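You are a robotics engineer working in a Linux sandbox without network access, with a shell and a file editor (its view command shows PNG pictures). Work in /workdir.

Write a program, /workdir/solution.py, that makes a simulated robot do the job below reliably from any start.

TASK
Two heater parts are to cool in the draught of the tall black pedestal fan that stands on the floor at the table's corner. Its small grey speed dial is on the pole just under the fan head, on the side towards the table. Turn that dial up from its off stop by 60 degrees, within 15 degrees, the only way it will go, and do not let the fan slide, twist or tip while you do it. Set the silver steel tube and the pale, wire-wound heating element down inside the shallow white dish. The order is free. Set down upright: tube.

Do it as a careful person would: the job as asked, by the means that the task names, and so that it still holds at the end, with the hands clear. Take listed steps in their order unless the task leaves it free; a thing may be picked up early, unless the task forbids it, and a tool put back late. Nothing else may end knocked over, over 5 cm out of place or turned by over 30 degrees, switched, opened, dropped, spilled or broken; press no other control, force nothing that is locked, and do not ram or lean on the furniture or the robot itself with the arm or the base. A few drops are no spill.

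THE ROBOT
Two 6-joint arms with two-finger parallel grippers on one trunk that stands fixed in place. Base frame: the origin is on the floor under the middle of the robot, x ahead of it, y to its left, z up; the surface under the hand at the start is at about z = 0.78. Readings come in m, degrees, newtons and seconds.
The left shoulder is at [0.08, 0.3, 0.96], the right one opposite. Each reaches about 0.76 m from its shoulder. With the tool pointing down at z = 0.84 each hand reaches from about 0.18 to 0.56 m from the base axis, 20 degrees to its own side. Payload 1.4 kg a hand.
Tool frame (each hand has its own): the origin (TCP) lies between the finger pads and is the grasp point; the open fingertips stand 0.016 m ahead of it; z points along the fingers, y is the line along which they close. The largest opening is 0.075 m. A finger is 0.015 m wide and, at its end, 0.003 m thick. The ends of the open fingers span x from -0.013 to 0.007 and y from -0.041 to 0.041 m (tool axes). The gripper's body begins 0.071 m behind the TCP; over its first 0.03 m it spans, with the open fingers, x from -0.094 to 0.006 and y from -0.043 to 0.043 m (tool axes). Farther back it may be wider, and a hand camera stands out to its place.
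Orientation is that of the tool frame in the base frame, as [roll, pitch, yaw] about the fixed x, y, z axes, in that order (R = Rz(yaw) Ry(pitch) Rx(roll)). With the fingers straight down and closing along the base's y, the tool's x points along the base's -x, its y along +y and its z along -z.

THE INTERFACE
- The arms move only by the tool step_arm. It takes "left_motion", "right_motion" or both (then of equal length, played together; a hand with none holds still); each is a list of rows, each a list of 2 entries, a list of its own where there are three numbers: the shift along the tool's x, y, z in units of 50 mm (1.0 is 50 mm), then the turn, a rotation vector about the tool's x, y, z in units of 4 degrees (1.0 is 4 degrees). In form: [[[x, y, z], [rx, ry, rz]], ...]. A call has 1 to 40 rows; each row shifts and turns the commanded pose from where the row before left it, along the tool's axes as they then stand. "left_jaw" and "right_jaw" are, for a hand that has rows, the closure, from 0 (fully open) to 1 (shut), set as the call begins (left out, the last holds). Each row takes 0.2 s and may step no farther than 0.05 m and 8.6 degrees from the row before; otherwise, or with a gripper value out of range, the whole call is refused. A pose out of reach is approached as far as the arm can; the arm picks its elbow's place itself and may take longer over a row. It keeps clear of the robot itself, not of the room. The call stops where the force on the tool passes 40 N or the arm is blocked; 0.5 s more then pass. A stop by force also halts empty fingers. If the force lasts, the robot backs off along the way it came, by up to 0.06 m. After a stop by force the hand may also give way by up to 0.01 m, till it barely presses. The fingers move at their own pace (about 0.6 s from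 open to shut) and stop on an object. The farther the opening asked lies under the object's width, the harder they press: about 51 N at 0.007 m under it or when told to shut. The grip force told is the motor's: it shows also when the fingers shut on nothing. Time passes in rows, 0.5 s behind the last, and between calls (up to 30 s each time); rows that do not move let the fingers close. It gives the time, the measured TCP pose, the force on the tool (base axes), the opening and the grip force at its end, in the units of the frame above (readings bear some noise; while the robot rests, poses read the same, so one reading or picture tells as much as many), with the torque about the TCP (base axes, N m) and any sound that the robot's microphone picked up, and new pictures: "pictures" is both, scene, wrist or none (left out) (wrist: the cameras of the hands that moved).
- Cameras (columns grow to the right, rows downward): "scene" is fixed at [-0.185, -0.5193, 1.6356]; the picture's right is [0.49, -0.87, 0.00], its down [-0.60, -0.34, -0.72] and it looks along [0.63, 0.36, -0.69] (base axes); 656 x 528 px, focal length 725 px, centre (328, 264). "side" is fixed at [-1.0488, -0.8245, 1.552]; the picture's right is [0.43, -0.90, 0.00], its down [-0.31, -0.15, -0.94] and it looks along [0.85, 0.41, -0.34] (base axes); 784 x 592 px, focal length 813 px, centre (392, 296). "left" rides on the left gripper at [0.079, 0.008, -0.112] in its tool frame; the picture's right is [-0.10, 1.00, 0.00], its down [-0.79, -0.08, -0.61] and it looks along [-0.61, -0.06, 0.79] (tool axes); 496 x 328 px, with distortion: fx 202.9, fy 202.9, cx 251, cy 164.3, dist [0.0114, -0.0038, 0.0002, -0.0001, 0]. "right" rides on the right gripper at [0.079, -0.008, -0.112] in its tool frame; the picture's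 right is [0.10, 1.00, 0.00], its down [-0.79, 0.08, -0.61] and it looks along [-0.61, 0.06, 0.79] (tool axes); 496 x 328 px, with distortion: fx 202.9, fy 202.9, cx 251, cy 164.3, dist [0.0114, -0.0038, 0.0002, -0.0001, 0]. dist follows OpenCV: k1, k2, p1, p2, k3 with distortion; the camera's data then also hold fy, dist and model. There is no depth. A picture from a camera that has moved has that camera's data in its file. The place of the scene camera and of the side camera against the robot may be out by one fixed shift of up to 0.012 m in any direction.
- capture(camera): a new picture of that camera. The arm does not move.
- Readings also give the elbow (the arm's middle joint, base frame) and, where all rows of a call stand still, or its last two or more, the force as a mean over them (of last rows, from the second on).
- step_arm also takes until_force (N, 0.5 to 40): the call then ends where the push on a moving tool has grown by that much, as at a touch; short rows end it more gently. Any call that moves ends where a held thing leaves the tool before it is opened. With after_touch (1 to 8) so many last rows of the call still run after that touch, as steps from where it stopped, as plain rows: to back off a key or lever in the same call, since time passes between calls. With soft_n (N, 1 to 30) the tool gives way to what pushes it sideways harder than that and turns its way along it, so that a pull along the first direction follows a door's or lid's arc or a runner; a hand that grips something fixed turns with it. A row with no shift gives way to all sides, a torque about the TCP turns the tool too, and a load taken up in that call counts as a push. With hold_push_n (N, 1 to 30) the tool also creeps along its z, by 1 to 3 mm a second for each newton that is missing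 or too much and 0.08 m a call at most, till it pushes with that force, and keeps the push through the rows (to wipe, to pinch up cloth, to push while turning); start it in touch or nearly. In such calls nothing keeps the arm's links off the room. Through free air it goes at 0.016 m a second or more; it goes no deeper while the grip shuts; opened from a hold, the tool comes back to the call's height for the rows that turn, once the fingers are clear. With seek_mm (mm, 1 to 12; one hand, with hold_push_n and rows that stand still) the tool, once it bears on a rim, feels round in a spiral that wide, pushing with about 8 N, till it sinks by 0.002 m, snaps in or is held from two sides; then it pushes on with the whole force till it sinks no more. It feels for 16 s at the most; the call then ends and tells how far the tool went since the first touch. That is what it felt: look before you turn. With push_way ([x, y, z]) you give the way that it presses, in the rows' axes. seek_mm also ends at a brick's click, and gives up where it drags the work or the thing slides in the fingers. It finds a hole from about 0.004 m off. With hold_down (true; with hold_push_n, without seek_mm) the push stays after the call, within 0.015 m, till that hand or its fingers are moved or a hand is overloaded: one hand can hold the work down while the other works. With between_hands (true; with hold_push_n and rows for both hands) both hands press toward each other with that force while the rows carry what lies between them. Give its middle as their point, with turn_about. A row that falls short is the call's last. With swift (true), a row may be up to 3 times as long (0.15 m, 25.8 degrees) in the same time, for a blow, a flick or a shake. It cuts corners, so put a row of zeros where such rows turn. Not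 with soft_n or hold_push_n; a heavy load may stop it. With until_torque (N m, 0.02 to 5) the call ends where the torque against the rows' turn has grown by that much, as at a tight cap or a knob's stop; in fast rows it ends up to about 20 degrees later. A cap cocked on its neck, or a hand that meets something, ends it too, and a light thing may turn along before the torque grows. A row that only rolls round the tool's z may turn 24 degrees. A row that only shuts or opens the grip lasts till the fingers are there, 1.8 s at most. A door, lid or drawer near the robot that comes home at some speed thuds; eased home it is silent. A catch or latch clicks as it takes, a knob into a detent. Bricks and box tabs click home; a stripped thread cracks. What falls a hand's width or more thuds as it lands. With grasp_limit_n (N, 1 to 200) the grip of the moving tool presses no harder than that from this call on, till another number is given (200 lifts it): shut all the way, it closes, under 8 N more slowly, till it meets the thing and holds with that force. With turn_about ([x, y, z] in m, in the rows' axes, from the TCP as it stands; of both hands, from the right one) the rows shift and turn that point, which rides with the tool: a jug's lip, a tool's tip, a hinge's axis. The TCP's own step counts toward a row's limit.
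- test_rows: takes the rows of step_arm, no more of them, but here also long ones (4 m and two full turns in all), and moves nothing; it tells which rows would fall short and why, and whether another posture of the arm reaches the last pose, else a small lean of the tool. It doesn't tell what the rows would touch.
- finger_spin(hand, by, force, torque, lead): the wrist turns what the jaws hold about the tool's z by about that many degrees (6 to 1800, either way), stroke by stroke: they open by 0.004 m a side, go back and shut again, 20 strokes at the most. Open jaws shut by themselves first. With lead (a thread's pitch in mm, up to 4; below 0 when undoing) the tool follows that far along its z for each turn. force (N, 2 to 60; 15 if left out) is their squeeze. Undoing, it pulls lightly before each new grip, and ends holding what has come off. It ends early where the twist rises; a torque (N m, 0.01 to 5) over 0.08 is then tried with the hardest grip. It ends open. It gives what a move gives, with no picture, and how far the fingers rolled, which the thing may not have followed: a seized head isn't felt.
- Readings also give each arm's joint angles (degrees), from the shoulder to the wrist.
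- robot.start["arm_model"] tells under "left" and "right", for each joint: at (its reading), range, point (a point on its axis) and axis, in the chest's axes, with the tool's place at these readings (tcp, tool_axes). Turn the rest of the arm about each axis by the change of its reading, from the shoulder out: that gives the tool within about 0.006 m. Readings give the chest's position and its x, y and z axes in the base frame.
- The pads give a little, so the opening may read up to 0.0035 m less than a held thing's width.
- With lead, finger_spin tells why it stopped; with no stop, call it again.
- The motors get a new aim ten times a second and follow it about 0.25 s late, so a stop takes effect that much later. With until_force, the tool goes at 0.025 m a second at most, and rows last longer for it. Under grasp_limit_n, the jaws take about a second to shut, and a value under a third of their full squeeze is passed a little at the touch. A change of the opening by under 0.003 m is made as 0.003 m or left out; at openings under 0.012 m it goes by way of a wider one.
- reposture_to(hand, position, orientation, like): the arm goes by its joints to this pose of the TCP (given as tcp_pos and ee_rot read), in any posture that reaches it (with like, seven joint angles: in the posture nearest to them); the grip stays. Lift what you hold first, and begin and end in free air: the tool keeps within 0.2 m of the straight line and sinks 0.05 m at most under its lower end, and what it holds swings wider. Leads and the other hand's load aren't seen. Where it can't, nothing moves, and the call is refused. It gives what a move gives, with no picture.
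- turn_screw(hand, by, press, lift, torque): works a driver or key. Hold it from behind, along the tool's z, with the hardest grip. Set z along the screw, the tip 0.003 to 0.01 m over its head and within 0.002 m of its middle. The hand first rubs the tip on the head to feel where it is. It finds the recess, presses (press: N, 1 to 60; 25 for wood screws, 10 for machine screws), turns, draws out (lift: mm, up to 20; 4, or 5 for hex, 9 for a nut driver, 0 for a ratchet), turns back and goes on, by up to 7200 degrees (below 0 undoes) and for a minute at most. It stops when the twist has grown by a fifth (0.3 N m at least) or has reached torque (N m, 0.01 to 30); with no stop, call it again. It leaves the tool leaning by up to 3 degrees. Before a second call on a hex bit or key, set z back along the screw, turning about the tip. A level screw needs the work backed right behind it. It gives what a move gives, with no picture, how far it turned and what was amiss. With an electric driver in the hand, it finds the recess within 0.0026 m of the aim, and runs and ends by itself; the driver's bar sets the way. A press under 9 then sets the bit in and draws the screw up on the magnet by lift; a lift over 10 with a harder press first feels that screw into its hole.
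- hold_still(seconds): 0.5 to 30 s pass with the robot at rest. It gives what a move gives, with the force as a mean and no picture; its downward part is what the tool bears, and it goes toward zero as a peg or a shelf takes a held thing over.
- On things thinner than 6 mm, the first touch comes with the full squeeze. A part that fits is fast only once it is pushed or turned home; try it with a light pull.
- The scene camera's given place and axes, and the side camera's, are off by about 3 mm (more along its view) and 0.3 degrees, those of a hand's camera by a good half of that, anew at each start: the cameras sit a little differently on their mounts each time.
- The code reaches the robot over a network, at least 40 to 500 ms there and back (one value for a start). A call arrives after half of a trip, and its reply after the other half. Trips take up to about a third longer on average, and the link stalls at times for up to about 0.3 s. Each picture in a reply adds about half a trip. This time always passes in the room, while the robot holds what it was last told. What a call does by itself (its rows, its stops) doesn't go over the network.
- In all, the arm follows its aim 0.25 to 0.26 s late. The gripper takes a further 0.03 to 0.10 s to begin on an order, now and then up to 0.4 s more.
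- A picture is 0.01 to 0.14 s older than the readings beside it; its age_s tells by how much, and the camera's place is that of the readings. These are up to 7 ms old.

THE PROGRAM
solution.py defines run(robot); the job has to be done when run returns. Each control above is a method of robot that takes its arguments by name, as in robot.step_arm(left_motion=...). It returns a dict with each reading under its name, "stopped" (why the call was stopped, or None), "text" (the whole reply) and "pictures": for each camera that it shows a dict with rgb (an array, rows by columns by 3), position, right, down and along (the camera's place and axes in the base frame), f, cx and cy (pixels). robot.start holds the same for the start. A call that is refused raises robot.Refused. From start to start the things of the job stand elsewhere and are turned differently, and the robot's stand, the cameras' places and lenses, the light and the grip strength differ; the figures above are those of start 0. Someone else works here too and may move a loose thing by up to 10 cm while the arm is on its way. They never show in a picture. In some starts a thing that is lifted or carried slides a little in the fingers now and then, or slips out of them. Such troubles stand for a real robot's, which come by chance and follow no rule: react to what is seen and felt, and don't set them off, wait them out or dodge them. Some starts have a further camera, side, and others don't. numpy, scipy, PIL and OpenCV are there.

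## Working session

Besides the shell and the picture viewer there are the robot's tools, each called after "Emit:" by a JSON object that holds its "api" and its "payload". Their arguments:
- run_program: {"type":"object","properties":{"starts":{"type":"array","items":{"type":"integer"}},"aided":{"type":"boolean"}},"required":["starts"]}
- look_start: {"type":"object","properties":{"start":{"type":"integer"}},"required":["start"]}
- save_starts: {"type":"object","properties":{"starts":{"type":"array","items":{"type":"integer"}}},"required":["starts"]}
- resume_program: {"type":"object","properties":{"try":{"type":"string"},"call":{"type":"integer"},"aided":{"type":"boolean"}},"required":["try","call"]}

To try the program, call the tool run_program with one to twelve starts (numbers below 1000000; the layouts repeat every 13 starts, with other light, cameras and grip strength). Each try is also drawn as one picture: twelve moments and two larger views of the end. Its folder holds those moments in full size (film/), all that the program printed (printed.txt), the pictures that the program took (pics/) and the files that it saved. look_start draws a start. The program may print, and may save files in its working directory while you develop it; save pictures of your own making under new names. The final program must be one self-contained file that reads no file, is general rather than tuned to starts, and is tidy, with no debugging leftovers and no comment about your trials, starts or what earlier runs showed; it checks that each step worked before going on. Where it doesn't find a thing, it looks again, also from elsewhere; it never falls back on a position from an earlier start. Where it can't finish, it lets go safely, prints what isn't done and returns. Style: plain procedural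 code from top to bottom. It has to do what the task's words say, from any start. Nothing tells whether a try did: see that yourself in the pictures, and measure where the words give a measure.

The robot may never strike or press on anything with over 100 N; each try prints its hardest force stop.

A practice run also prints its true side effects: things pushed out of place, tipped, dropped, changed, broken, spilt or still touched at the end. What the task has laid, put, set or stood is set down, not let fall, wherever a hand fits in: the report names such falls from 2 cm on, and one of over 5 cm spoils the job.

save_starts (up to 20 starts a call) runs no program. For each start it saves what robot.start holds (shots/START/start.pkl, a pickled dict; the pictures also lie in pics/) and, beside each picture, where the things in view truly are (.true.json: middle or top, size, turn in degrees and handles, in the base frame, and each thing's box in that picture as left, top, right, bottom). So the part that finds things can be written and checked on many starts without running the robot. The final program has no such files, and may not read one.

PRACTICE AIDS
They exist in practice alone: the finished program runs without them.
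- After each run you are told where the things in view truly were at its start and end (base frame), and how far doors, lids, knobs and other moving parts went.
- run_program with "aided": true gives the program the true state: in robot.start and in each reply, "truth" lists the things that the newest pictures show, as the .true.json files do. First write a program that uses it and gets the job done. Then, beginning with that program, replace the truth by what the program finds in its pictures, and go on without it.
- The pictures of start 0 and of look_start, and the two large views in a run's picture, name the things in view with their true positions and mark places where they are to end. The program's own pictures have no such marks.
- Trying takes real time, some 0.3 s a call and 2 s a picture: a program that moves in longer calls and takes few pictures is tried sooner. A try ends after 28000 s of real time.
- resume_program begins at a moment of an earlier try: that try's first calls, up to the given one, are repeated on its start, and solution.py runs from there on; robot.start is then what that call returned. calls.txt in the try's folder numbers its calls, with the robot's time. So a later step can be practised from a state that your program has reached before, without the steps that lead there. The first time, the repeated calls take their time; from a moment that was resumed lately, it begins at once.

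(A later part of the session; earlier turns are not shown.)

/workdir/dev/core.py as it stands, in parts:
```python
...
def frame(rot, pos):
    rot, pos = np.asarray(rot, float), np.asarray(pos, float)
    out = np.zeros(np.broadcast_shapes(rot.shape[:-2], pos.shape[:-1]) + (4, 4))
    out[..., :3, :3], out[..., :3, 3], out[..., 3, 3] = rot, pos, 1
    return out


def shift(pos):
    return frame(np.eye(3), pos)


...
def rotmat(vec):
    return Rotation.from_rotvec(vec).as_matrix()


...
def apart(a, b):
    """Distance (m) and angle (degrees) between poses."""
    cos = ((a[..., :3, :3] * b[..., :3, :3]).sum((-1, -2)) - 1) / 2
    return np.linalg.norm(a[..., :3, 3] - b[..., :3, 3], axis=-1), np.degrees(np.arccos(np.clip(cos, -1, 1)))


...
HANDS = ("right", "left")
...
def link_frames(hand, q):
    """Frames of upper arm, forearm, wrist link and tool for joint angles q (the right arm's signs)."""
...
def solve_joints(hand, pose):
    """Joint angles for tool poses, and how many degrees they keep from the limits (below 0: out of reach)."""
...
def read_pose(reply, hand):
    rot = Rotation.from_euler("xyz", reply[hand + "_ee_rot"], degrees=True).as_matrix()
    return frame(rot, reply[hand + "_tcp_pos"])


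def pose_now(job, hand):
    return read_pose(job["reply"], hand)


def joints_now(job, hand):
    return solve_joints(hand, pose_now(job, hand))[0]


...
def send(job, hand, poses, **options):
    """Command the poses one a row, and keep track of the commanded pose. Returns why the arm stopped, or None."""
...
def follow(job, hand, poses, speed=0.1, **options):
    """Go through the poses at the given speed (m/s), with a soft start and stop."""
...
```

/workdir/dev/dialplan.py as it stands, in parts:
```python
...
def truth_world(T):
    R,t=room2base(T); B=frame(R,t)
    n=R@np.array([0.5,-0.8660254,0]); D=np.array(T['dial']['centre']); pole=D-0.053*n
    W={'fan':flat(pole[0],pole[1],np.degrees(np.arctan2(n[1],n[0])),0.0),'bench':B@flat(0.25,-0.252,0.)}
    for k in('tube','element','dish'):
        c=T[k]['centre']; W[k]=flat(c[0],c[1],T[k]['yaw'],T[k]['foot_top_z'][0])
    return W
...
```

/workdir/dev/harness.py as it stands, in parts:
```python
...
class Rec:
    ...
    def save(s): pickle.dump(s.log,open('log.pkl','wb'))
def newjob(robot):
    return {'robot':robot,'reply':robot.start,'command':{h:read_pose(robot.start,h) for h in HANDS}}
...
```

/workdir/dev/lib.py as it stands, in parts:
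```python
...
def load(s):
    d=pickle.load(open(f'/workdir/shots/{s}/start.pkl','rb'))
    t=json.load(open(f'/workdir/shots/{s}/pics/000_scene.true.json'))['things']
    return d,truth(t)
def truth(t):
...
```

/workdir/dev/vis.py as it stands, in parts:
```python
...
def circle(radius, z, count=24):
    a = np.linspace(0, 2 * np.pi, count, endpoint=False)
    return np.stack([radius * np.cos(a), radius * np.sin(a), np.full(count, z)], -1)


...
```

View /workdir/v/b1.png

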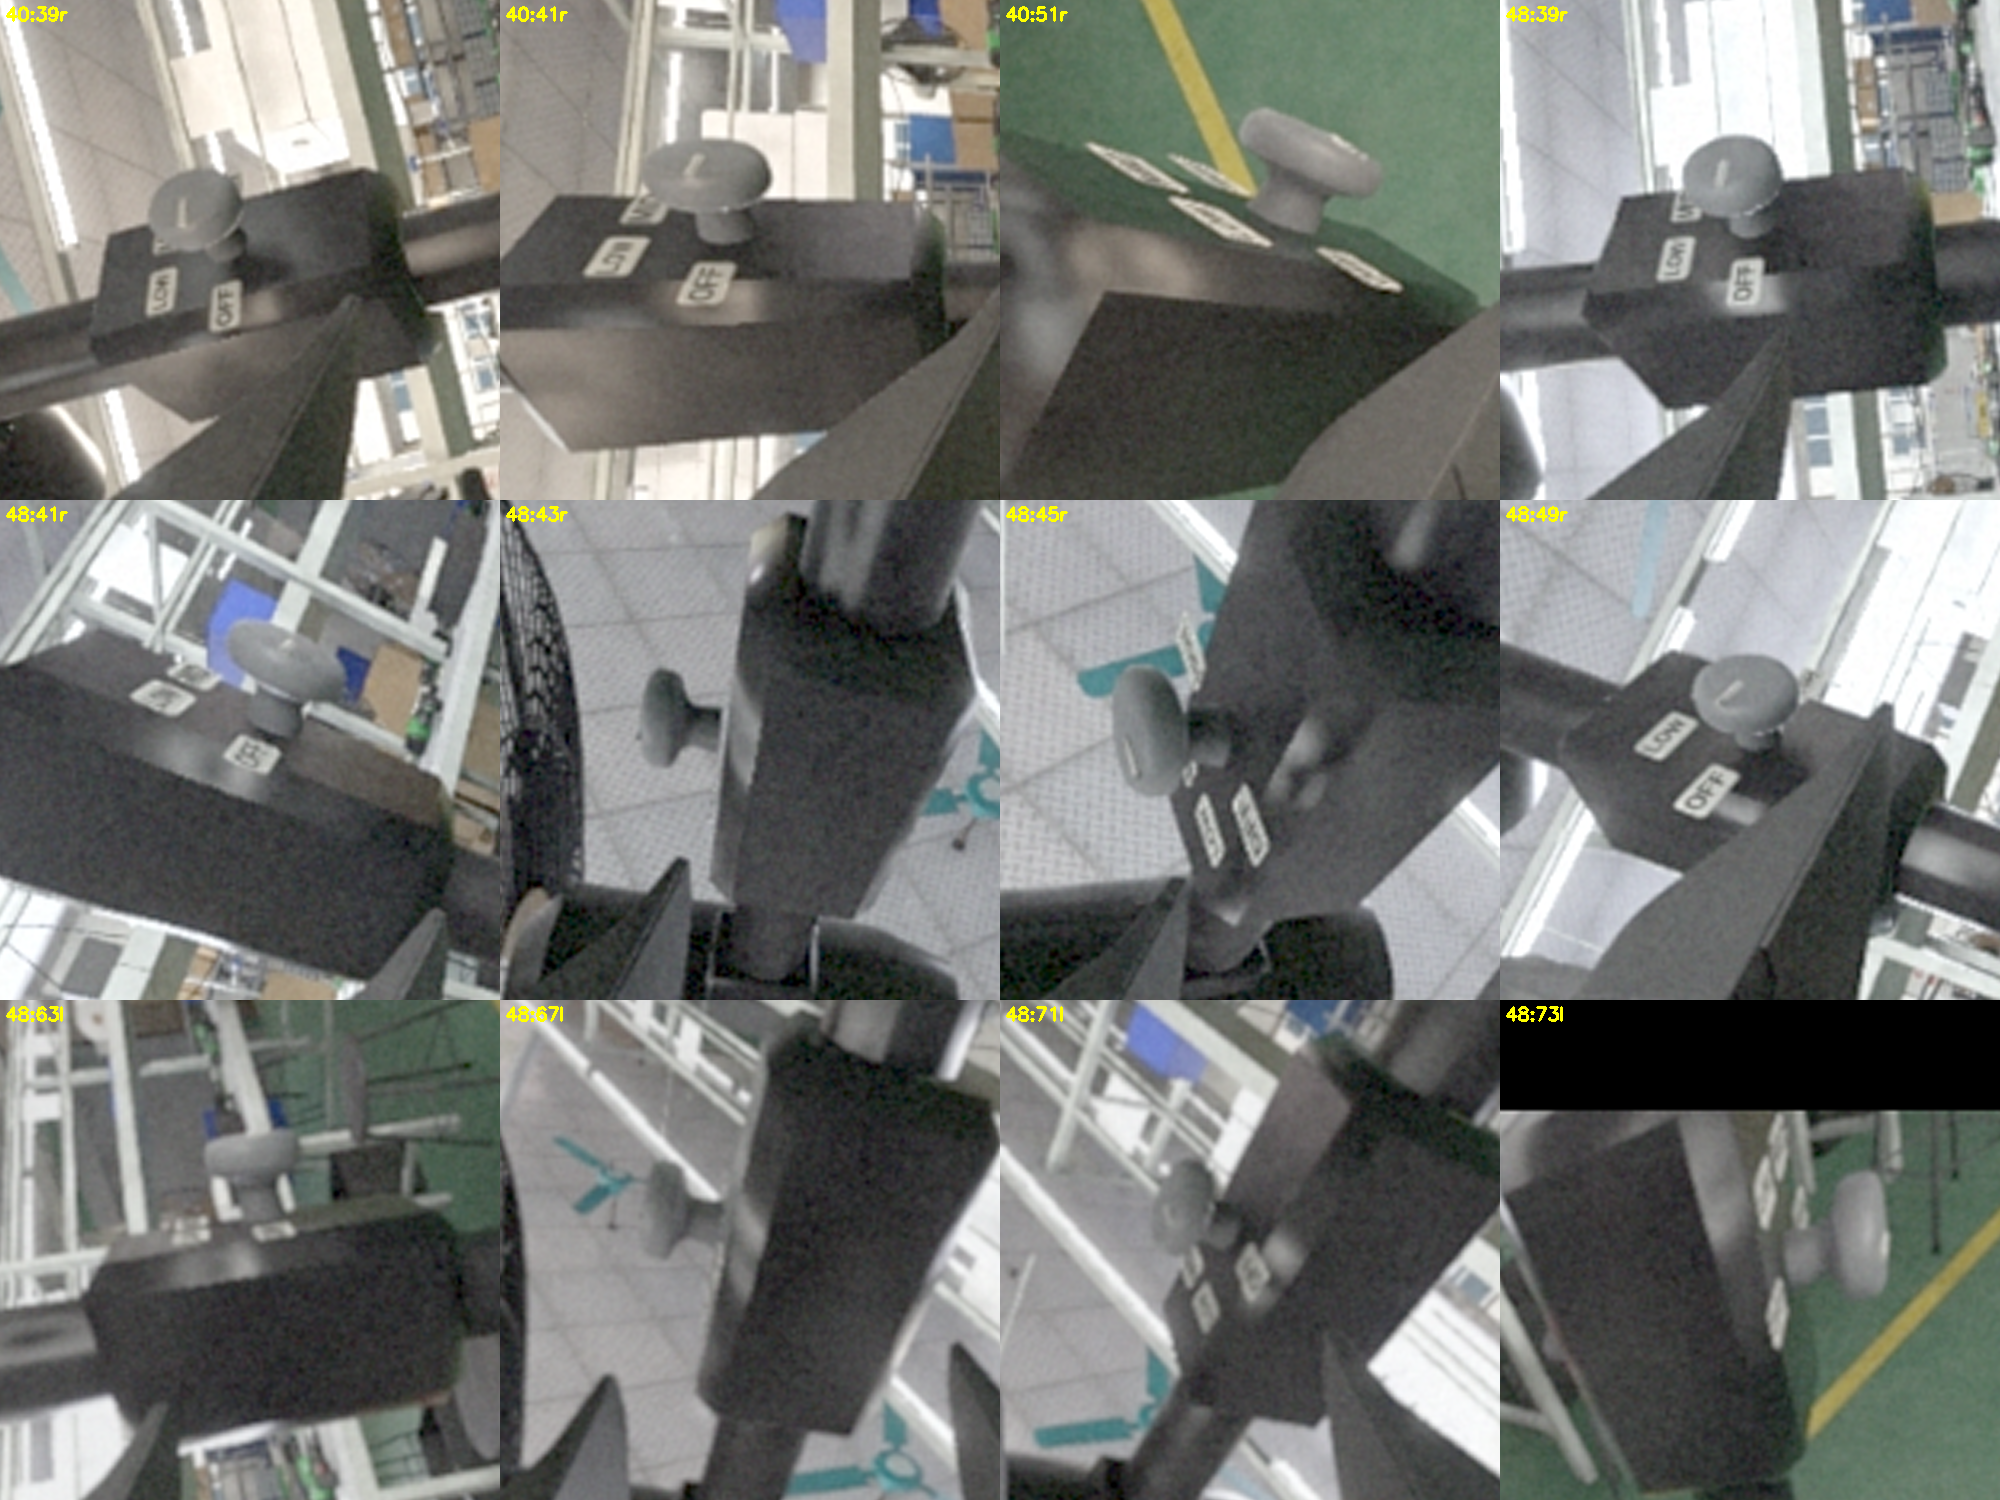

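```bash
cd /workdir/dev; cat > a5.py <<'E'
from core import *
import pickle
np.set_printoptions(precision=1,suppress=True,linewidth=220)
for f in('004_start0','004_start8'):
    L=pickle.load(open(f'../runs/{f}/log.pkl','rb'))
    cmd={h:read_pose(L[0][2],h) for h in HANDS}
    for i,(n,k,r) in enumerate(L[1:],1):
        for h in HANDS:
            if h+'_motion' not in k: continue
            qs=[solve_joints(h,cmd[h])[0]]
            for a,b in k[h+'_motion']:
                cmd[h]=cmd[h]@frame(rotmat(np.radians(np.array(b)*4)),np.array(a)*0.05); qs.append(solve_joints(h,cmd[h])[0])
            P=read_pose(r,h); q=solve_joints(h,P)[0]
            if len(qs)>2: d=qs[-1]-qs[max(-5,-len(qs))]
            if len(qs)==2 : print(f[-1],i,h[0],q.round(),'dir',d,'err',q-qs[-1],'mm',(P[:3,3]-cmd[h][:3,3])*1000,'F',np.array(r[h+'_contact_force']),r['stopped'])
            if r['stopped'] or apart(P,cmd[h])[0]>0.03: cmd[h]=P; print('reset',r['stopped'])
print(L[3][2]['text'])
E
python a5.py
```

```text
0 3 r [-26.  38.  69.  65.  -3.  51.] dir [-8.   4.1 -5.2 -1.6 -1.2 16.1] err [ 0.3 -0.4  0.1  0.3  0.4 -0.3] mm [-1.2  1.5  1.9] F [-4.6  2.6 -1.6] None
0 5 r [ -2.  43.  83.  24.  36. -51.] dir [  5.    1.3   2.9  -8.7   8.3 -21.3] err [-0.3 -0.7 -0.1  0.3 -0.6  0.1] mm [ 0.6 -1.3  5. ] F [ 1.  -0.1  2.2] None
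0 7 r [-29.  56.  37.  74. -29. -94.] dir [-10.6   5.6 -19.3  20.2 -26.3 -17.1] err [ 0.  -1.7  2.2 -1.2  0.2  0.2] mm [-1.1  0.1  4.5] F [-7.   5.  -1.8] None
0 9 r [ -13.   -5.  146.  -12.    5. -107.] dir [  4.9 -24.6  43.  -35.8  13.1  -4.9] err [-0.  -0.  -0.5  1.   0.   0.2] mm [ 0.1 -0.2  0.4] F [ 2.4 -1.2 -0.4] None
0 11 r [ -8. -14. 149.  -4.  10. 106.] dir [ 2.1 -0.7  1.8  0.6 -0.8 26.3] err [-0.2  0.1  0.1 -0.1  0.1 -0.5] mm [-0.4 -1.6 -1.1] F [ 2.6 -1.   0.1] None
0 13 r [ 40.  32. 105.  63.  36. 105.] dir [  5.4  12.5 -11.6  18.7   9.4  -2.3] err [-0.2 -0.6  0.4 -0.3 -0.2  0.2] mm [ 0.  -0.4  1.4] F [-2.7 -2.7  0.7] None
0 15 r [ 44.  47.  87.  79.  41. -49.] dir [  0.6   2.4  -2.7   2.5   0.8 -23.2] err [-0.3 -0.8  0.4 -0.2 -0.3  0.3] mm [-0.5 -1.5  2.6] F [-1.5 -3.1  0.9] None
reset None
0 17 r [ 63. -31. 137.  80.  33. -84.] dir [  8.8 -37.3  23.8   0.3  -4.1 -17.1] err [ 0.  -0.   0.  -0.1  0.  -0.1] mm [ 0.1  0.2 -0.1] F [-0.4  3.2  0.7] None
0 19 r [-43. -23. 142.  43. -32. -84.] dir [-18.7  -1.1   5.2 -13.2 -21.6 -21. ] err [ 0.9  1.1 -0.4 -0.3  1.5  0.2] mm [ 1.1 -1.8 -2.5] F [ 1.6 -0.7  1.1] None
reset None
0 21 r [-58. -30. 147.  43. -36. -27.] dir [-7.  -6.3  4.1 -0.1 -1.4 21.2] err [0. 0. 0. 0. 0. 0.] mm [0. 0. 0.] F [ 0.3 -1.6  2. ] None
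reset None
0 23 r [-58. -30. 147.  43. -36. -27.] dir [-1.4  0.7  0.6  0.2 -1.7 22.3] err [ 0.  0.  0. -0.  0.  0.] mm [ 0.   0.  -0.1] F [ 1.3 -1.9  1.5] None
0 25 r [-64.  36. 111.  63. -37. -34.] dir [ -1.   29.7 -17.6   6.5  -3.8  -3.3] err [-0.4 -0.5  0.8 -0.5 -0.   0.5] mm [-1.8  1.   0.2] F [-1.1  2.8  0.6] None
0 27 r [ 37.  31. 102.  77.  38.  32.] dir [21.  11.2 -8.  -3.6  4.7 11. ] err [-0.1 -0.9 -0.2  1.1 -1.   0.2] mm [-3.2  0.7  4.9] F [-1.7 -2.4  0.1] None
0 29 r [ 85. -51. 144.  73.  42. -65.] dir [  9.4 -16.9   8.8  -0.6   0.7 -20.5] err [-8.2 17.4 -9.9 -0.3 -0.2 22.9] mm [ 8.1 -8.  23.6] F [0.7 2.7 4.3] None
reset None
0 31 r [ 44. -48. 141.  70.  12. -56.] dir [-37.8  -1.6   8.   -5.  -24.  -14.9] err [-0.1  0.  -0.  -0.   0.   0. ] mm [ 0.1 -0.1  0. ] F [-0.1  1.3  2.1] None
0 33 r [ 42.  32.  87.   7.  -7. -57.] dir [ -1.4  18.8 -12.8 -16.9  -4.7  -1.6] err [ 0.3 -0.   0.5  0.2 -0.   0.6] mm [-4.5  0.8 -4.8] F [-4.4 -3.8 -0.7] None
0 35 r [ 35.  37.  85.  -5. -17.  -3.] dir [-1.7  2.6 -2.5 -5.1  0.2 22. ] err [ 0.2 -0.3  1.2 -0.4 -0.3  0.1] mm [-4.6 -0.3 -4.6] F [-2.5 -2.   0.7] None
0 37 r [ 33.  48. 103. -61. -25. -24.] dir [  0.3  -2.3  -0.3 -15.7  -0.3  -6.7] err [-0.   1.5  0.7 -0.7  0.2  1.1] mm [ -2.7  -2.  -17.4] F [ 2.8  1.2 -2.1] None
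0 39 r [ 36.  53. 110. -70. -16. -75.] dir [  2.7  -0.8  -1.1  -1.3   2.2 -20.4] err [-0.2  1.   0.6 -0.6 -0.1  1. ] mm [ -1.9  -3.4 -12.1] F [ 1.2 -0.2 -0.2] None
0 41 r [ 45.  53. 104. -54.  14. -91.] dir [  7.1  -1.9  -6.6  12.   19.1 -12. ] err [-0.4  1.6  1.  -1.1 -0.9  1.2] mm [ -2.5  -4.9 -19.9] F [-0.1 -1.1 -3.1] None
0 43 r [ 50.  55. 102. -66.  19. -59.] dir [ 4.3 -1.9 -4.2 -4.9  1.8 15.2] err [-0.   1.5  0.5  0.6 -0.2  0.6] mm [ -2.5  -2.6 -21.6] F [ 0.7 -0.5 -1.5] None
0 45 r [ 39.  57. 103. -76.  29.  14.] dir [-1.9 -1.7 -2.5 -1.6  2.  20.5] err [ 0.3  1.6  0.7 -0.  -0.   0.3] mm [ -5.3   0.2 -21. ] F [-0.4 -0.2 -2.1] None
0 47 r [  50.   51.   81.   -1.   48. -108.] dir [  2.4  -2.   -4.8  12.2   2.6 -19.2] err [-0.2  1.3  0.8 -0.4 -0.9  0.8] mm [ -0.7  -2.3 -18.9] F [ 4.2  1.9 -1.4] None
0 49 r [ 52.  56.  55.  14.  50. -37.] dir [ -0.8   5.1 -16.2   4.8   0.8  18.7] err [ 0.2 -0.7  1.5 -0.3 -0.7  0.5] mm [-3.   0.9 -2.6] F [-5.5 -6.4 -1.3] None
0 51 r [ 51.  62.  35.  61.  44. -98.] dir [ -0.5  12.7 -26.9  14.6  -8.2 -22.6] err [ 0.1 -2.3  4.4 -2.4 -0.5  0.4] mm [-3.1 -0.3 -0.9] F [-4.5 -4.8 -0.7] None
8 3 r [-18.  12. 118.  21. -32. -15.] dir [ -9.5  -7.   17.1 -25.6 -16.4  -7.5] err [ 0.2  0.5 -0.4  0.5  0.7  0.3] mm [-0.6 -0.2 -2.9] F [ 2.9 -1.2  0.2] None
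8 5 r [   3.   18.  130.   -9.   29. -107.] dir [  1.2   3.3   5.7  -5.2   9.5 -17. ] err [ 0.1 -0.5 -0.1  0.  -0.5  0.3] mm [2.  2.  3.2] F [-2.1  0.5  1.8] None
8 7 r [ -7.   1. 144. -16.   7. 109.] dir [-3.6 -2.1  1.9  1.2 -1.2 22.8] err [ 0.1  0.6 -0.  -0.8  0.  -0.3] mm [ 1.5  0.7 -1.6] F [ 2.3  0.4 -2. ] None
8 9 r [-10.  57.  44.  61.  -2.  42.] dir [ -1.6  19.4 -33.2  25.8  -2.9 -21.2] err [ 0.1 -1.1  1.1 -0.6  0.2  0.1] mm [0.  0.7 4.2] F [-7.9  2.4 -1.1] None
8 11 r [   5.   61.   32.   67.   33. -100.] dir [  2.4   0.7  -2.1   1.    5.7 -22.6] err [-0.2 -1.   1.5 -0.8 -0.5  0.2] mm [-1.2 -1.1  0.4] F [-3.8 -1.3  0.4] None
8 13 r [  -6.   58.   51.   78.   19. -104.] dir [-6.9 -2.5 11.5  7.  -8.9 -3. ] err [ 0.2  0.9 -0.6  0.2  0.3  0.5] mm [ 0.3  0.6 -4.6] F [ 6.6 -0.4 -0.6] None
8 15 r [  6.  33.  73.  74.  43. 101.] dir [ 1.3 -2.9  2.6 -0.4  2.9 24.8] err [-0.1  0.6  0.1 -0.2 -0.5 -0.4] mm [-0.2  0.6 -5.5] F [5.7 1.  1.2] None
8 17 r [  0. -17. 162.  -3.  34.  68.] dir [ -2.7 -21.1  37.7 -32.4  -4.1 -14.1] err [ 0.4  0.8 -0.7  0.5  0.6  0.5] mm [1.6 0.  0.2] F [ 2.2  1.7 -0.3] None
8 19 r [-21. -15. 160.   5.  -5. -71.] dir [ -6.    5.9   7.9  -6.2 -18.7 -22.2] err [ 0.   0.  -0.3  0.2  0.2  0.2] mm [ 1.  -0.8  1.3] F [0.7 0.7 2.2] None
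8 21 r [-86.  -4. 145.  40. -51.  68.] dir [-8.5  3.7  3.2  2.5 -4.9 11.4] err [ 0.2 -0.3 -0.2 -0.2  0.5  0.2] mm [ 0.1 -1.3  0.1] F [-0.1 -0.1  1.4] None
8 23 r [ -3.  21. 108.  66.   5.  36.] dir [13.8 18.7 -7.2 -2.9 16.8  0.5] err [-0.  -0.5  0.6  0.1 -0.2 -0. ] mm [-2.8  0.6  0.8] F [-4.1  0.4 -1.3] None
8 25 r [  37.   32.   82.   79.   10. -104.] dir [  4.7   2.2  -7.    4.   -1.7 -20.1] err [-0.1 -0.6  0.6 -0.5  0.4  0.5] mm [ 0.6 -2.3  1.4] F [-3.2 -3.6 -0.5] None
8 27 r [-19. -25. 165.  -3. -29. -97.] dir [-17.4 -17.2  24.2 -24.  -10.6   1.3] err [ 0.7  0.4 -0.2 -0.2  0.9  0.2] mm [ 1.3  0.3 -0.3] F [ 3.2 -0.9  0.3] None
reset None
8 29 r [-10. -47. 158.  22. -27.  -9.] dir [ 3.7 -6.4  1.4  5.4  2.7 27.4] err [-0.1  0.1 -0.  -0.  -0.1 -0.1] mm [ 0.   0.  -0.1] F [ 1.9 -1.7  1.2] None
reset None
8 31 r [ 93. -71. 159.  60.  34. -77.] dir [ 6.6  3.1  3.4  7.3  3.3 -9.7] err [ 0.1 -0.1  0.   0.   0.1 -0.1] mm [0. 0. 0.] F [-1.5 -1.5  0.8] None
8 33 r [ 42.  50.  57.  20.  -5. -59.] dir [ -9.2  17.2 -15.2  -7.   -6.3   1.9] err [ 0.4 -0.4  1.1  0.1  1.  -1. ] mm [-3.  -1.4 -2.6] F [-5.9 -5.7 -0.8] None
8 35 r [42. 53. 55.  7.  4. -7.] dir [-0.8  1.5 -1.6 -5.6  3.5 20.1] err [ 0.5 -0.7  1.2  0.1 -0.  -1.1] mm [-5.7  1.4 -1.8] F [-4.7 -4.8  0.1] None
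8 37 r [ 35.  53.  82. -46. -19.  -8.] dir [ -2.6  -3.3   6.6 -24.9  -6.3   2.9] err [ 0.5  1.2 -0.   0.5  0.7 -1.4] mm [ -1.8   2.7 -15.9] F [ 3.5  2.5 -1.7] None
8 39 r [ 37.  61.  86. -56. -15. -77.] dir [  0.7   2.7   1.6  -3.7   1.3 -24.3] err [-0.2 -0.3 -0.   0.3 -0.8 -0.8] mm [ 0.4 -0.   2.5] F [-1.2 -1.5  1.5] None
8 41 r [  46.   66.   79.  -45.   18. -107.] dir [  5.3  -1.1 -10.2   4.   22.8 -12.7] err [-0.1  0.5  0.4 -1.  -0.2 -0.7] mm [-0.6 -1.1 -4.3] F [-3.2 -2.4  0.9] None
8 43 r [ 44.  71.  76. -79.   6. -11.] dir [-2.4  1.5 -4.6 -4.9 -5.8 22.5] err [ 0.2  0.   0.1  0.4 -0.4 -1.1] mm [-1.6  2.  -3.3] F [-2.7 -1.3  2.4] None
8 45 r [ 32.  77.  61. -77. -30.  -6.] dir [ -3.   -3.8 -12.1   2.2  -9.7   2.5] err [ 0.3  1.   1.4 -0.6 -0.  -1.1] mm [ -3.9   1.4 -19.7] F [-1.2 -0.4 -1.9] None
8 47 r [ 30.  95.  41. -74. -39. -23.] dir [  0.    0.1 -17.5   5.2  -0.5  -6.6] err [-0.  -0.2  0.2 -0.2 -0.6 -0.5] mm [-0.9  0.3  1.7] F [-4.1 -2.6  2.5] None
8 49 r [ 34. 101.  32. -57. -11. -94.] dir [  3.2   4.2  -8.4   6.4   8.2 -24.6] err [-0.3 -0.3  0.6 -0.6 -1.  -0.6] mm [-0.2 -0.8  2.3] F [-5.2 -5.1  4.3] None
8 51 r [  50.   71.   43.   15.   50. -110.] dir [  4.9 -11.9  -1.6  14.4  -2.2  -6.2] err [ 0.1  1.4  1.4 -1.9  1.1 -0.7] mm [ -1.6  -1.6 -18. ] F [ 3.4  3.8 -1.4] None
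8 55 l [-31.  33.  78.  37. -62. -95.] dir [ -4.6   1.6  -2.6  -6.4 -11.7 -17.1] err [ 0.2 -0.8  0.8  0.   0.6  0.3] mm [-2.1  2.2  1.4] F [-3.5  3.7 -0.9] None
8 57 l [-31.  40.  85.  -1. -62. -81.] dir [  0.6   7.1   7.  -36.4   0.4  13. ] err [-0.3 -0.8 -0.6  1.   0.  -0.4] mm [-0.6 -3.1  9. ] F [ 0.4 -0.4  2.9] None
8 59 l [-29.  31.  95.  -4. -54. -98.] dir [  2.2  -9.4  10.2  -2.8   8.  -16.5] err [-0.2  1.  -0.5  0.1 -0.2  0.3] mm [ 0.9 -2.  -6.6] F [ 4.1 -2.9 -0.5] None
8 61 l [-30.  39. 116. -43. -62. -96.] dir [  1.4   4.6  15.2 -26.9  -6.1   2.1] err [-0.2 -0.4 -0.4  0.2  0.2 -0.2] mm [ 1.5 -3.7  5.5] F [-1.2 -0.6  1.1] None
8 63 l [ -25.   26.  126.  -46.  -46. -105.] dir [  4.8 -10.6   8.   -1.8  11.3  -5.6] err [-0.1  0.7 -0.2  0.2 -0.1  0. ] mm [ 0.4 -1.  -5.6] F [ 2.2 -2.2 -1.4] None
8 65 l [-25.  30. 116. -47. -34. -68.] dir [ 2.7  1.6 -5.8  0.4  6.7 23. ] err [-0.3 -0.3  0.4 -0.  -0.4 -0.4] mm [-2.2 -0.7 -0.1] F [-2.2  0.2 -0.5] None
8 67 l [-32.  41. 110. -73. -64. -14.] dir [  6.    4.2  -8.6  -8.2 -13.4  21.9] err [-0.3 -0.7  0.6  0.5  0.3 -0.4] mm [-2.  -2.2  1.9] F [-3.8  0.8  1.9] None
8 69 l [-34.  55.  98. -72. -73. -51.] dir [  1.1   9.4 -12.8   1.2  -5.9 -18.9] err [-0.3 -0.7  0.5  0.1  0.4 -0.2] mm [-1.4 -2.9  3.7] F [-2.7  2.2  1.7] None
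8 71 l [-35.  53.  88. -74. -75. -11.] dir [ 0.2 -2.2 -8.9 -1.6  1.4 31.6] err [-0.4  0.9  0.6 -0.  -0.7 -0.5] mm [ -3.1  -1.9 -12.4] F [-0.4 -0.6 -3.4] None
8 73 l [-36.  54.  73.  50. -77. 109.] dir [ 0.2 -2.1 -4.3 16.6  0.7 15. ] err [-0.3  0.8  0.  -0.2 -0.3 -0.1] mm [-0.9 -2.7 -5.4] F [ 3.1 -4.2 -2.2] None
t: 12.7
left_tcp_pos: [0.398, 0.2999, 0.8856]
left_ee_rot: [179.6, 0.3, 179.5]
left_contact_force: [-0.2, -0.1, -0.7]
left_mean force: [0.08, 0.09, -0.5]
left_ft_torque: [-0.01, -0.03, -0.02]
left_width: 0.075
left_finger_force: 0.1
left_joint angles: [0.3, 26.6, 0.0, 93.2, 59.8, 90.4, -0.2]
left_elbow: [0.1979, 0.299, 1.196]
right_tcp_pos: [0.4348, -0.3406, 0.8887]
right_ee_rot: [156.5, 35.2, 177.1]
right_contact_force: [2.9, -1.2, 0.2]
right_mean force: [2.7, -0.5, -0.18]
right_ft_torque: [0.01, 0.08, -0.03]
right_width: 0.075
right_finger_force: 0.0
right_joint angles: [-18.1, 12.3, 0.0, 118.5, 20.8, 58.4, -14.5]
right_elbow: [0.1318, -0.3241, 1.218]
right joints allow a turn about the tool's z of: [140.0, -100.0]
chest position: [-0.0002, 0.0, 0.96]
chest axes: [[1.0, 0.0, 0.0], [0.0, 1.0, 0.0], [0.0, 0.0, 1.0]]
```

```bash
cd /workdir; cat > solution.py <<'E'
import sys; sys.path.insert(0,'/workdir/dev')
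from harness import *
def run(robot):
    robot=Rec(robot); job=newjob(robot); W=truth_world(truth(robot.start['truth'])); out=[]
    try:
      for hand,qs in(('left',[[10,26,85,60,0,0],[10,50,60,25,10,30],[15,55,85,-45,-20,-90]]),('right',[[0,22,85,60,0,0]])):
        home=pose_now(job,hand)@shift(-0.05*Z)
        follow(job,hand,home[None])
        for q0 in qs:
            q0=np.array(q0,float); follow(job,hand,link_frames(hand,np.linspace(joints_now(job,hand),q0,20))[3],0.15)
            sg=np.array([1,-1,1,1,1,1])
            for d in [-3]+list(np.arange(-2.5,1.6,0.5))+list(np.arange(1.25,-2.1,-0.25))+[-2,-2,0,2,0,-2,0,3,0]:
                q=q0+d*sg; send(job,hand,[link_frames(hand,q)[3]]); out.append((hand,q0,d,q,joints_now(job,hand),job['reply'][hand+'_contact_force'],job['reply']['t']))
            job['reply']=robot.hold_still(seconds=5); out.append((hand,q0,d,q,joints_now(job,hand),job['reply'][hand+'_contact_force'],job['reply']['t']))
    finally: robot.save(); pickle.dump(out,open('out.pkl','wb'))
E
```

```text
(no output)
```

Emit:
{"api": "run_program", "payload": {"starts": [0,8,6], "aided": true}}

```text
start 0: the program ran to its end; ended at 171 s after 142 calls; force stops 0; side effects: none; picture: runs/005_start0/film.png
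truly, at the start (base frame, m): second line fan speed dial middle [0.623, 0.11, 0.955], turned to 0.0 degrees (shut 0.0, open 180.0); returned heating element middle [0.329, -0.287, 0.795], turned 2.0 degrees; counting dish top [0.539, -0.433, 0.784], turned 97.0 degrees; sample heater tube middle [0.292, -0.361, 0.827], turned 96.0 degrees; counting dish middle [0.539, -0.433, 0.797], turned 97.0 degrees
truly, at the end (base frame, m): second line fan speed dial middle [0.623, 0.11, 0.955], turned to 0.0 degrees (shut 0.0, open 180.0); returned heating element middle [0.329, -0.287, 0.795], turned 2.0 degrees; counting dish top [0.539, -0.433, 0.784], turned 97.0 degrees; sample heater tube middle [0.292, -0.361, 0.827], turned 96.0 degrees; counting dish middle [0.539, -0.433, 0.797], turned 97.0 degrees; second line fan rotor middle [0.7, -0.023, 1.17], turned to -0.0 degrees (shut 0.0, open 360.0); second line fan head middle [0.691, -0.007, 1.17], turned to 0.1 degrees (shut -12.0, open 16.0)
truly, parts that move: second line fan speed dial turns from 0 (shut) to 180 (open) degrees: 0 at the start, 0 to 0 on the way, 0 at the end; second line fan rotor turns from 0 (shut) to 360 (open) degrees: -0 at the start, -0 to -0 on the way, -0 at the end; second line fan head turns from -12 (shut) to 16 (open) degrees: 0.1 at the start, 0.1 to 0.1 on the way, 0.1 at the end

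start 8: the program ran to its end; ended at 148 s after 142 calls; force stops 0; side effects: none; picture: runs/005_start8/film.png
truly, at the start (base frame, m): second line fan speed dial middle [0.673, 0.16, 0.955], turned to 0.0 degrees (shut 0.0, open 180.0); returned heating element middle [0.357, -0.251, 0.795], turned -175.0 degrees; counting dish top [0.61, -0.414, 0.784], turned 179.0 degrees; sample heater tube middle [0.386, -0.435, 0.827], turned -140.0 degrees; counting dish middle [0.61, -0.414, 0.797], turned 179.0 degrees
truly, at the end (base frame, m): second line fan speed dial middle [0.673, 0.16, 0.955], turned to 0.0 degrees (shut 0.0, open 180.0); returned heating element middle [0.357, -0.251, 0.795], turned -175.0 degrees; counting dish top [0.61, -0.414, 0.784], turned 179.0 degrees; sample heater tube middle [0.386, -0.435, 0.827], turned -140.0 degrees; counting dish middle [0.61, -0.414, 0.797], turned 179.0 degrees
truly, parts that move: second line fan speed dial turns from 0 (shut) to 180 (open) degrees: 0 at the start, 0 to 0 on the way, 0 at the end; second line fan head turns from -12 (shut) to 16 (open) degrees: 0.1 at the start, 0.1 to 0.1 on the way, 0.1 at the end; second line fan rotor turns from 0 (shut) to 360 (open) degrees: -0 at the start, -0 to -0 on the way, -0 at the end

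start 6: the program crashed; ended at 136 s after 109 calls; force stops 0; side effects: none; picture: runs/005_start6/film.png
truly, at the start (base frame, m): second line fan speed dial middle [0.624, -0.469, 0.955], turned to 0.0 degrees (shut 0.0, open 180.0); returned heating element middle [0.189, -0.627, 0.795], turned 18.0 degrees; counting dish top [0.339, -0.817, 0.784], turned -134.0 degrees; sample heater tube middle [0.134, -0.554, 0.827], turned -130.0 degrees; counting dish middle [0.339, -0.817, 0.797], turned -134.0 degrees
truly, at the end (base frame, m): second line fan speed dial middle [0.624, -0.469, 0.955], turned to 0.0 degrees (shut 0.0, open 180.0); returned heating element middle [0.189, -0.627, 0.795], turned 18.0 degrees; counting dish top [0.339, -0.817, 0.784], turned -134.0 degrees; sample heater tube middle [0.134, -0.554, 0.827], turned -130.0 degrees; counting dish middle [0.339, -0.817, 0.797], turned -134.0 degrees; second line fan rotor middle [0.584, -0.618, 1.169], turned to 0.0 degrees (shut 0.0, open 360.0); second line fan head middle [0.589, -0.6, 1.169], turned to 0.1 degrees (shut -12.0, open 16.0)
truly, parts that move: second line fan speed dial turns from 0 (shut) to 180 (open) degrees: 0 at the start, 0 to 0 on the way, 0 at the end; second line fan rotor turns from 0 (shut) to 360 (open) degrees: 0 at the start, 0 to 0 on the way, 0 at the end; second line fan head turns from -12 (shut) to 16 (open) degrees: 0.1 at the start, 0.1 to 0.1 on the way, 0.1 at the end
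Traceback (most recent call last):
  File "solution.py", line 13, in run
    q=q0+d*sg; send(job,hand,[link_frames(hand,q)[3]]); out.append((hand,q0,d,q,joints_now(job,hand),job['reply'][hand+'_contact_force'],job['reply']['t']))
               ~~~~^^^^^^^^^^^^^^^^^^^^^^^^^^^^^^^^^^^
  File "/workdir/dev/core.py", line 279, in send
    job["reply"] = reply = job["robot"].step_arm(**{hand + "_motion": rows}, **options)
                           ~~~~~~~~~~~~~~~~~~~~~^^^^^^^^^^^^^^^^^^^^^^^^^^^^^^^^^^^^^^^
  File "/workdir/dev/harness.py", line 12, in g
    r=f(**k); s.log.append((n,k,r)); return r
Refused: row 1 steps farther than a row can; nothing moved
```

```bash
cd /workdir/dev; python -c "import matplotlib; print(matplotlib.__version__)"; cat > a6.py <<'E'
from core import *
import pickle
np.set_printoptions(precision=2,suppress=True,linewidth=220)
im=np.full((1500,1800,3),255,np.uint8); row=0
for s in(0,8,6):
    o=pickle.load(open(f'../runs/005_start{s}/out.pkl','rb'))
    keys=[]
    for x in o:
        k=(x[0],tuple(x[1]))
        if k not in keys: keys.append(k)
    for ki,k in enumerate(keys):
        g=[x for x in o if (x[0],tuple(x[1]))==k]; d=np.array([x[2] for x in g]); e=np.array([x[4]-x[1] for x in g])*[1,-1,1,1,1,1]
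        if len(g)<30: continue
        err=e-d[:,None]; up=err[7:10].mean(0); dn=err[21:24].mean(0)
        print(s,k[0],g[0][1],'mid',(up+dn)/2*[1,-1,1,1,1,1],'half',(dn-up)/2,'creep',e[-1]-e[-2],'dt',np.diff([x[6] for x in g[:20]]).mean().round(2))
        if row<6:
          for j in range(6):
            c=np.array([150+300*j,125+250*row]); P=(c+np.c_[d,-e[:,j]]*35).astype(int)
            cv2.line(im,(c-[105,-105]).tolist(),(c+[105,-105]).tolist(),(200,200,200)); cv2.polylines(im,[P[:25]],False,(0,0,0),1,cv2.LINE_AA); cv2.polylines(im,[P[24:]],False,(0,0,255),1,cv2.LINE_AA)
            for p in P: cv2.circle(im,p.tolist(),2,(255,0,0),-1)
        row+=1
cv2.imwrite('../v/b1.png',im)
E
python a6.py
```

```text
0 left [10. 26. 85. 60.  0.  0.] mid [ 0.    0.07  0.1   0.08 -0.14  0.05] half [0.29 0.49 0.1  0.3  0.41 0.37] creep [-0.03 -0.11 -0.12  0.01 -0.   -0.03] dt 1.01
0 left [10. 50. 60. 25. 10. 30.] mid [ 0.06  0.4  -0.49  0.18  0.08  0.11] half [0.12 0.97 0.45 0.04 0.31 0.22] creep [-0.06 -0.02 -0.05 -0.01 -0.06  0.02] dt 1.01
0 left [ 15.  55.  85. -45. -20. -90.] mid [-0.08  0.19 -0.01  0.12 -0.    0.07] half [0.22 0.91 0.35 0.69 0.38 0.34] creep [ 0.01 -0.02 -0.04  0.02  0.11  0.01] dt 1.0
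0 right [ 0. 22. 85. 60.  0.  0.] mid [ 0.02  0.21 -0.14  0.18  0.01 -0.07] half [0.29 0.65 0.46 0.03 0.39 0.37] creep [-0.03 -0.07 -0.12  0.05 -0.01 -0.03] dt 1.0
8 left [10. 26. 85. 60.  0.  0.] mid [ 0.03  0.03  0.26 -0.12  0.07  0.02] half [0.14 0.55 0.18 0.26 0.37 0.27] creep [ 0.   -0.06 -0.11  0.05  0.12  0.1 ] dt 0.85
8 left [10. 50. 60. 25. 10. 30.] mid [-0.01  0.14  0.19 -0.24 -0.09  0.09] half [ 0.22  0.76 -0.04  0.42  0.36  0.35] creep [-0.11 -0.08 -0.03 -0.05 -0.01 -0.01] dt 0.85
8 left [ 15.  55.  85. -45. -20. -90.] mid [-0.06  0.22 -0.14  0.23  0.03 -0.11] half [0.19 0.92 0.48 0.43 0.32 0.23] creep [-0.07 -0.1  -0.09 -0.01  0.03  0.  ] dt 0.85
8 right [ 0. 22. 85. 60.  0.  0.] mid [-0.03  0.08  0.13  0.05 -0.05  0.02] half [0.18 0.51 0.27 0.39 0.44 0.31] creep [ 0.01 -0.05 -0.08 -0.27  0.1   0.01] dt 0.84
6 left [10. 26. 85. 60.  0.  0.] mid [ 0.    0.03  0.3  -0.17  0.06  0.04] half [0.24 0.52 0.03 0.51 0.39 0.29] creep [-0.01  0.01  0.01 -0.1  -0.   -0.01] dt 1.02
6 left [10. 50. 60. 25. 10. 30.] mid [-0.02  0.34 -0.24  0.   -0.09  0.05] half [0.22 0.85 0.06 0.47 0.38 0.34] creep [-0.05 -0.03 -0.08  0.05  0.04  0.04] dt 1.04
6 left [ 15.  55.  85. -45. -20. -90.] mid [-0.1   0.29 -0.16  0.01 -0.07  0.05] half [0.28 0.97 0.46 0.45 0.42 0.42] creep [ 0.01 -0.07 -0.04 -0.04  0.12 -0.09] dt 1.03Traceback (most recent call last):
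  File "<string>", line 1, in <module>
    import matplotlib; print(matplotlib.__version__)
    ^^^^^^^^^^^^^^^^^
ModuleNotFoundError: No module named 'matplotlib'
```

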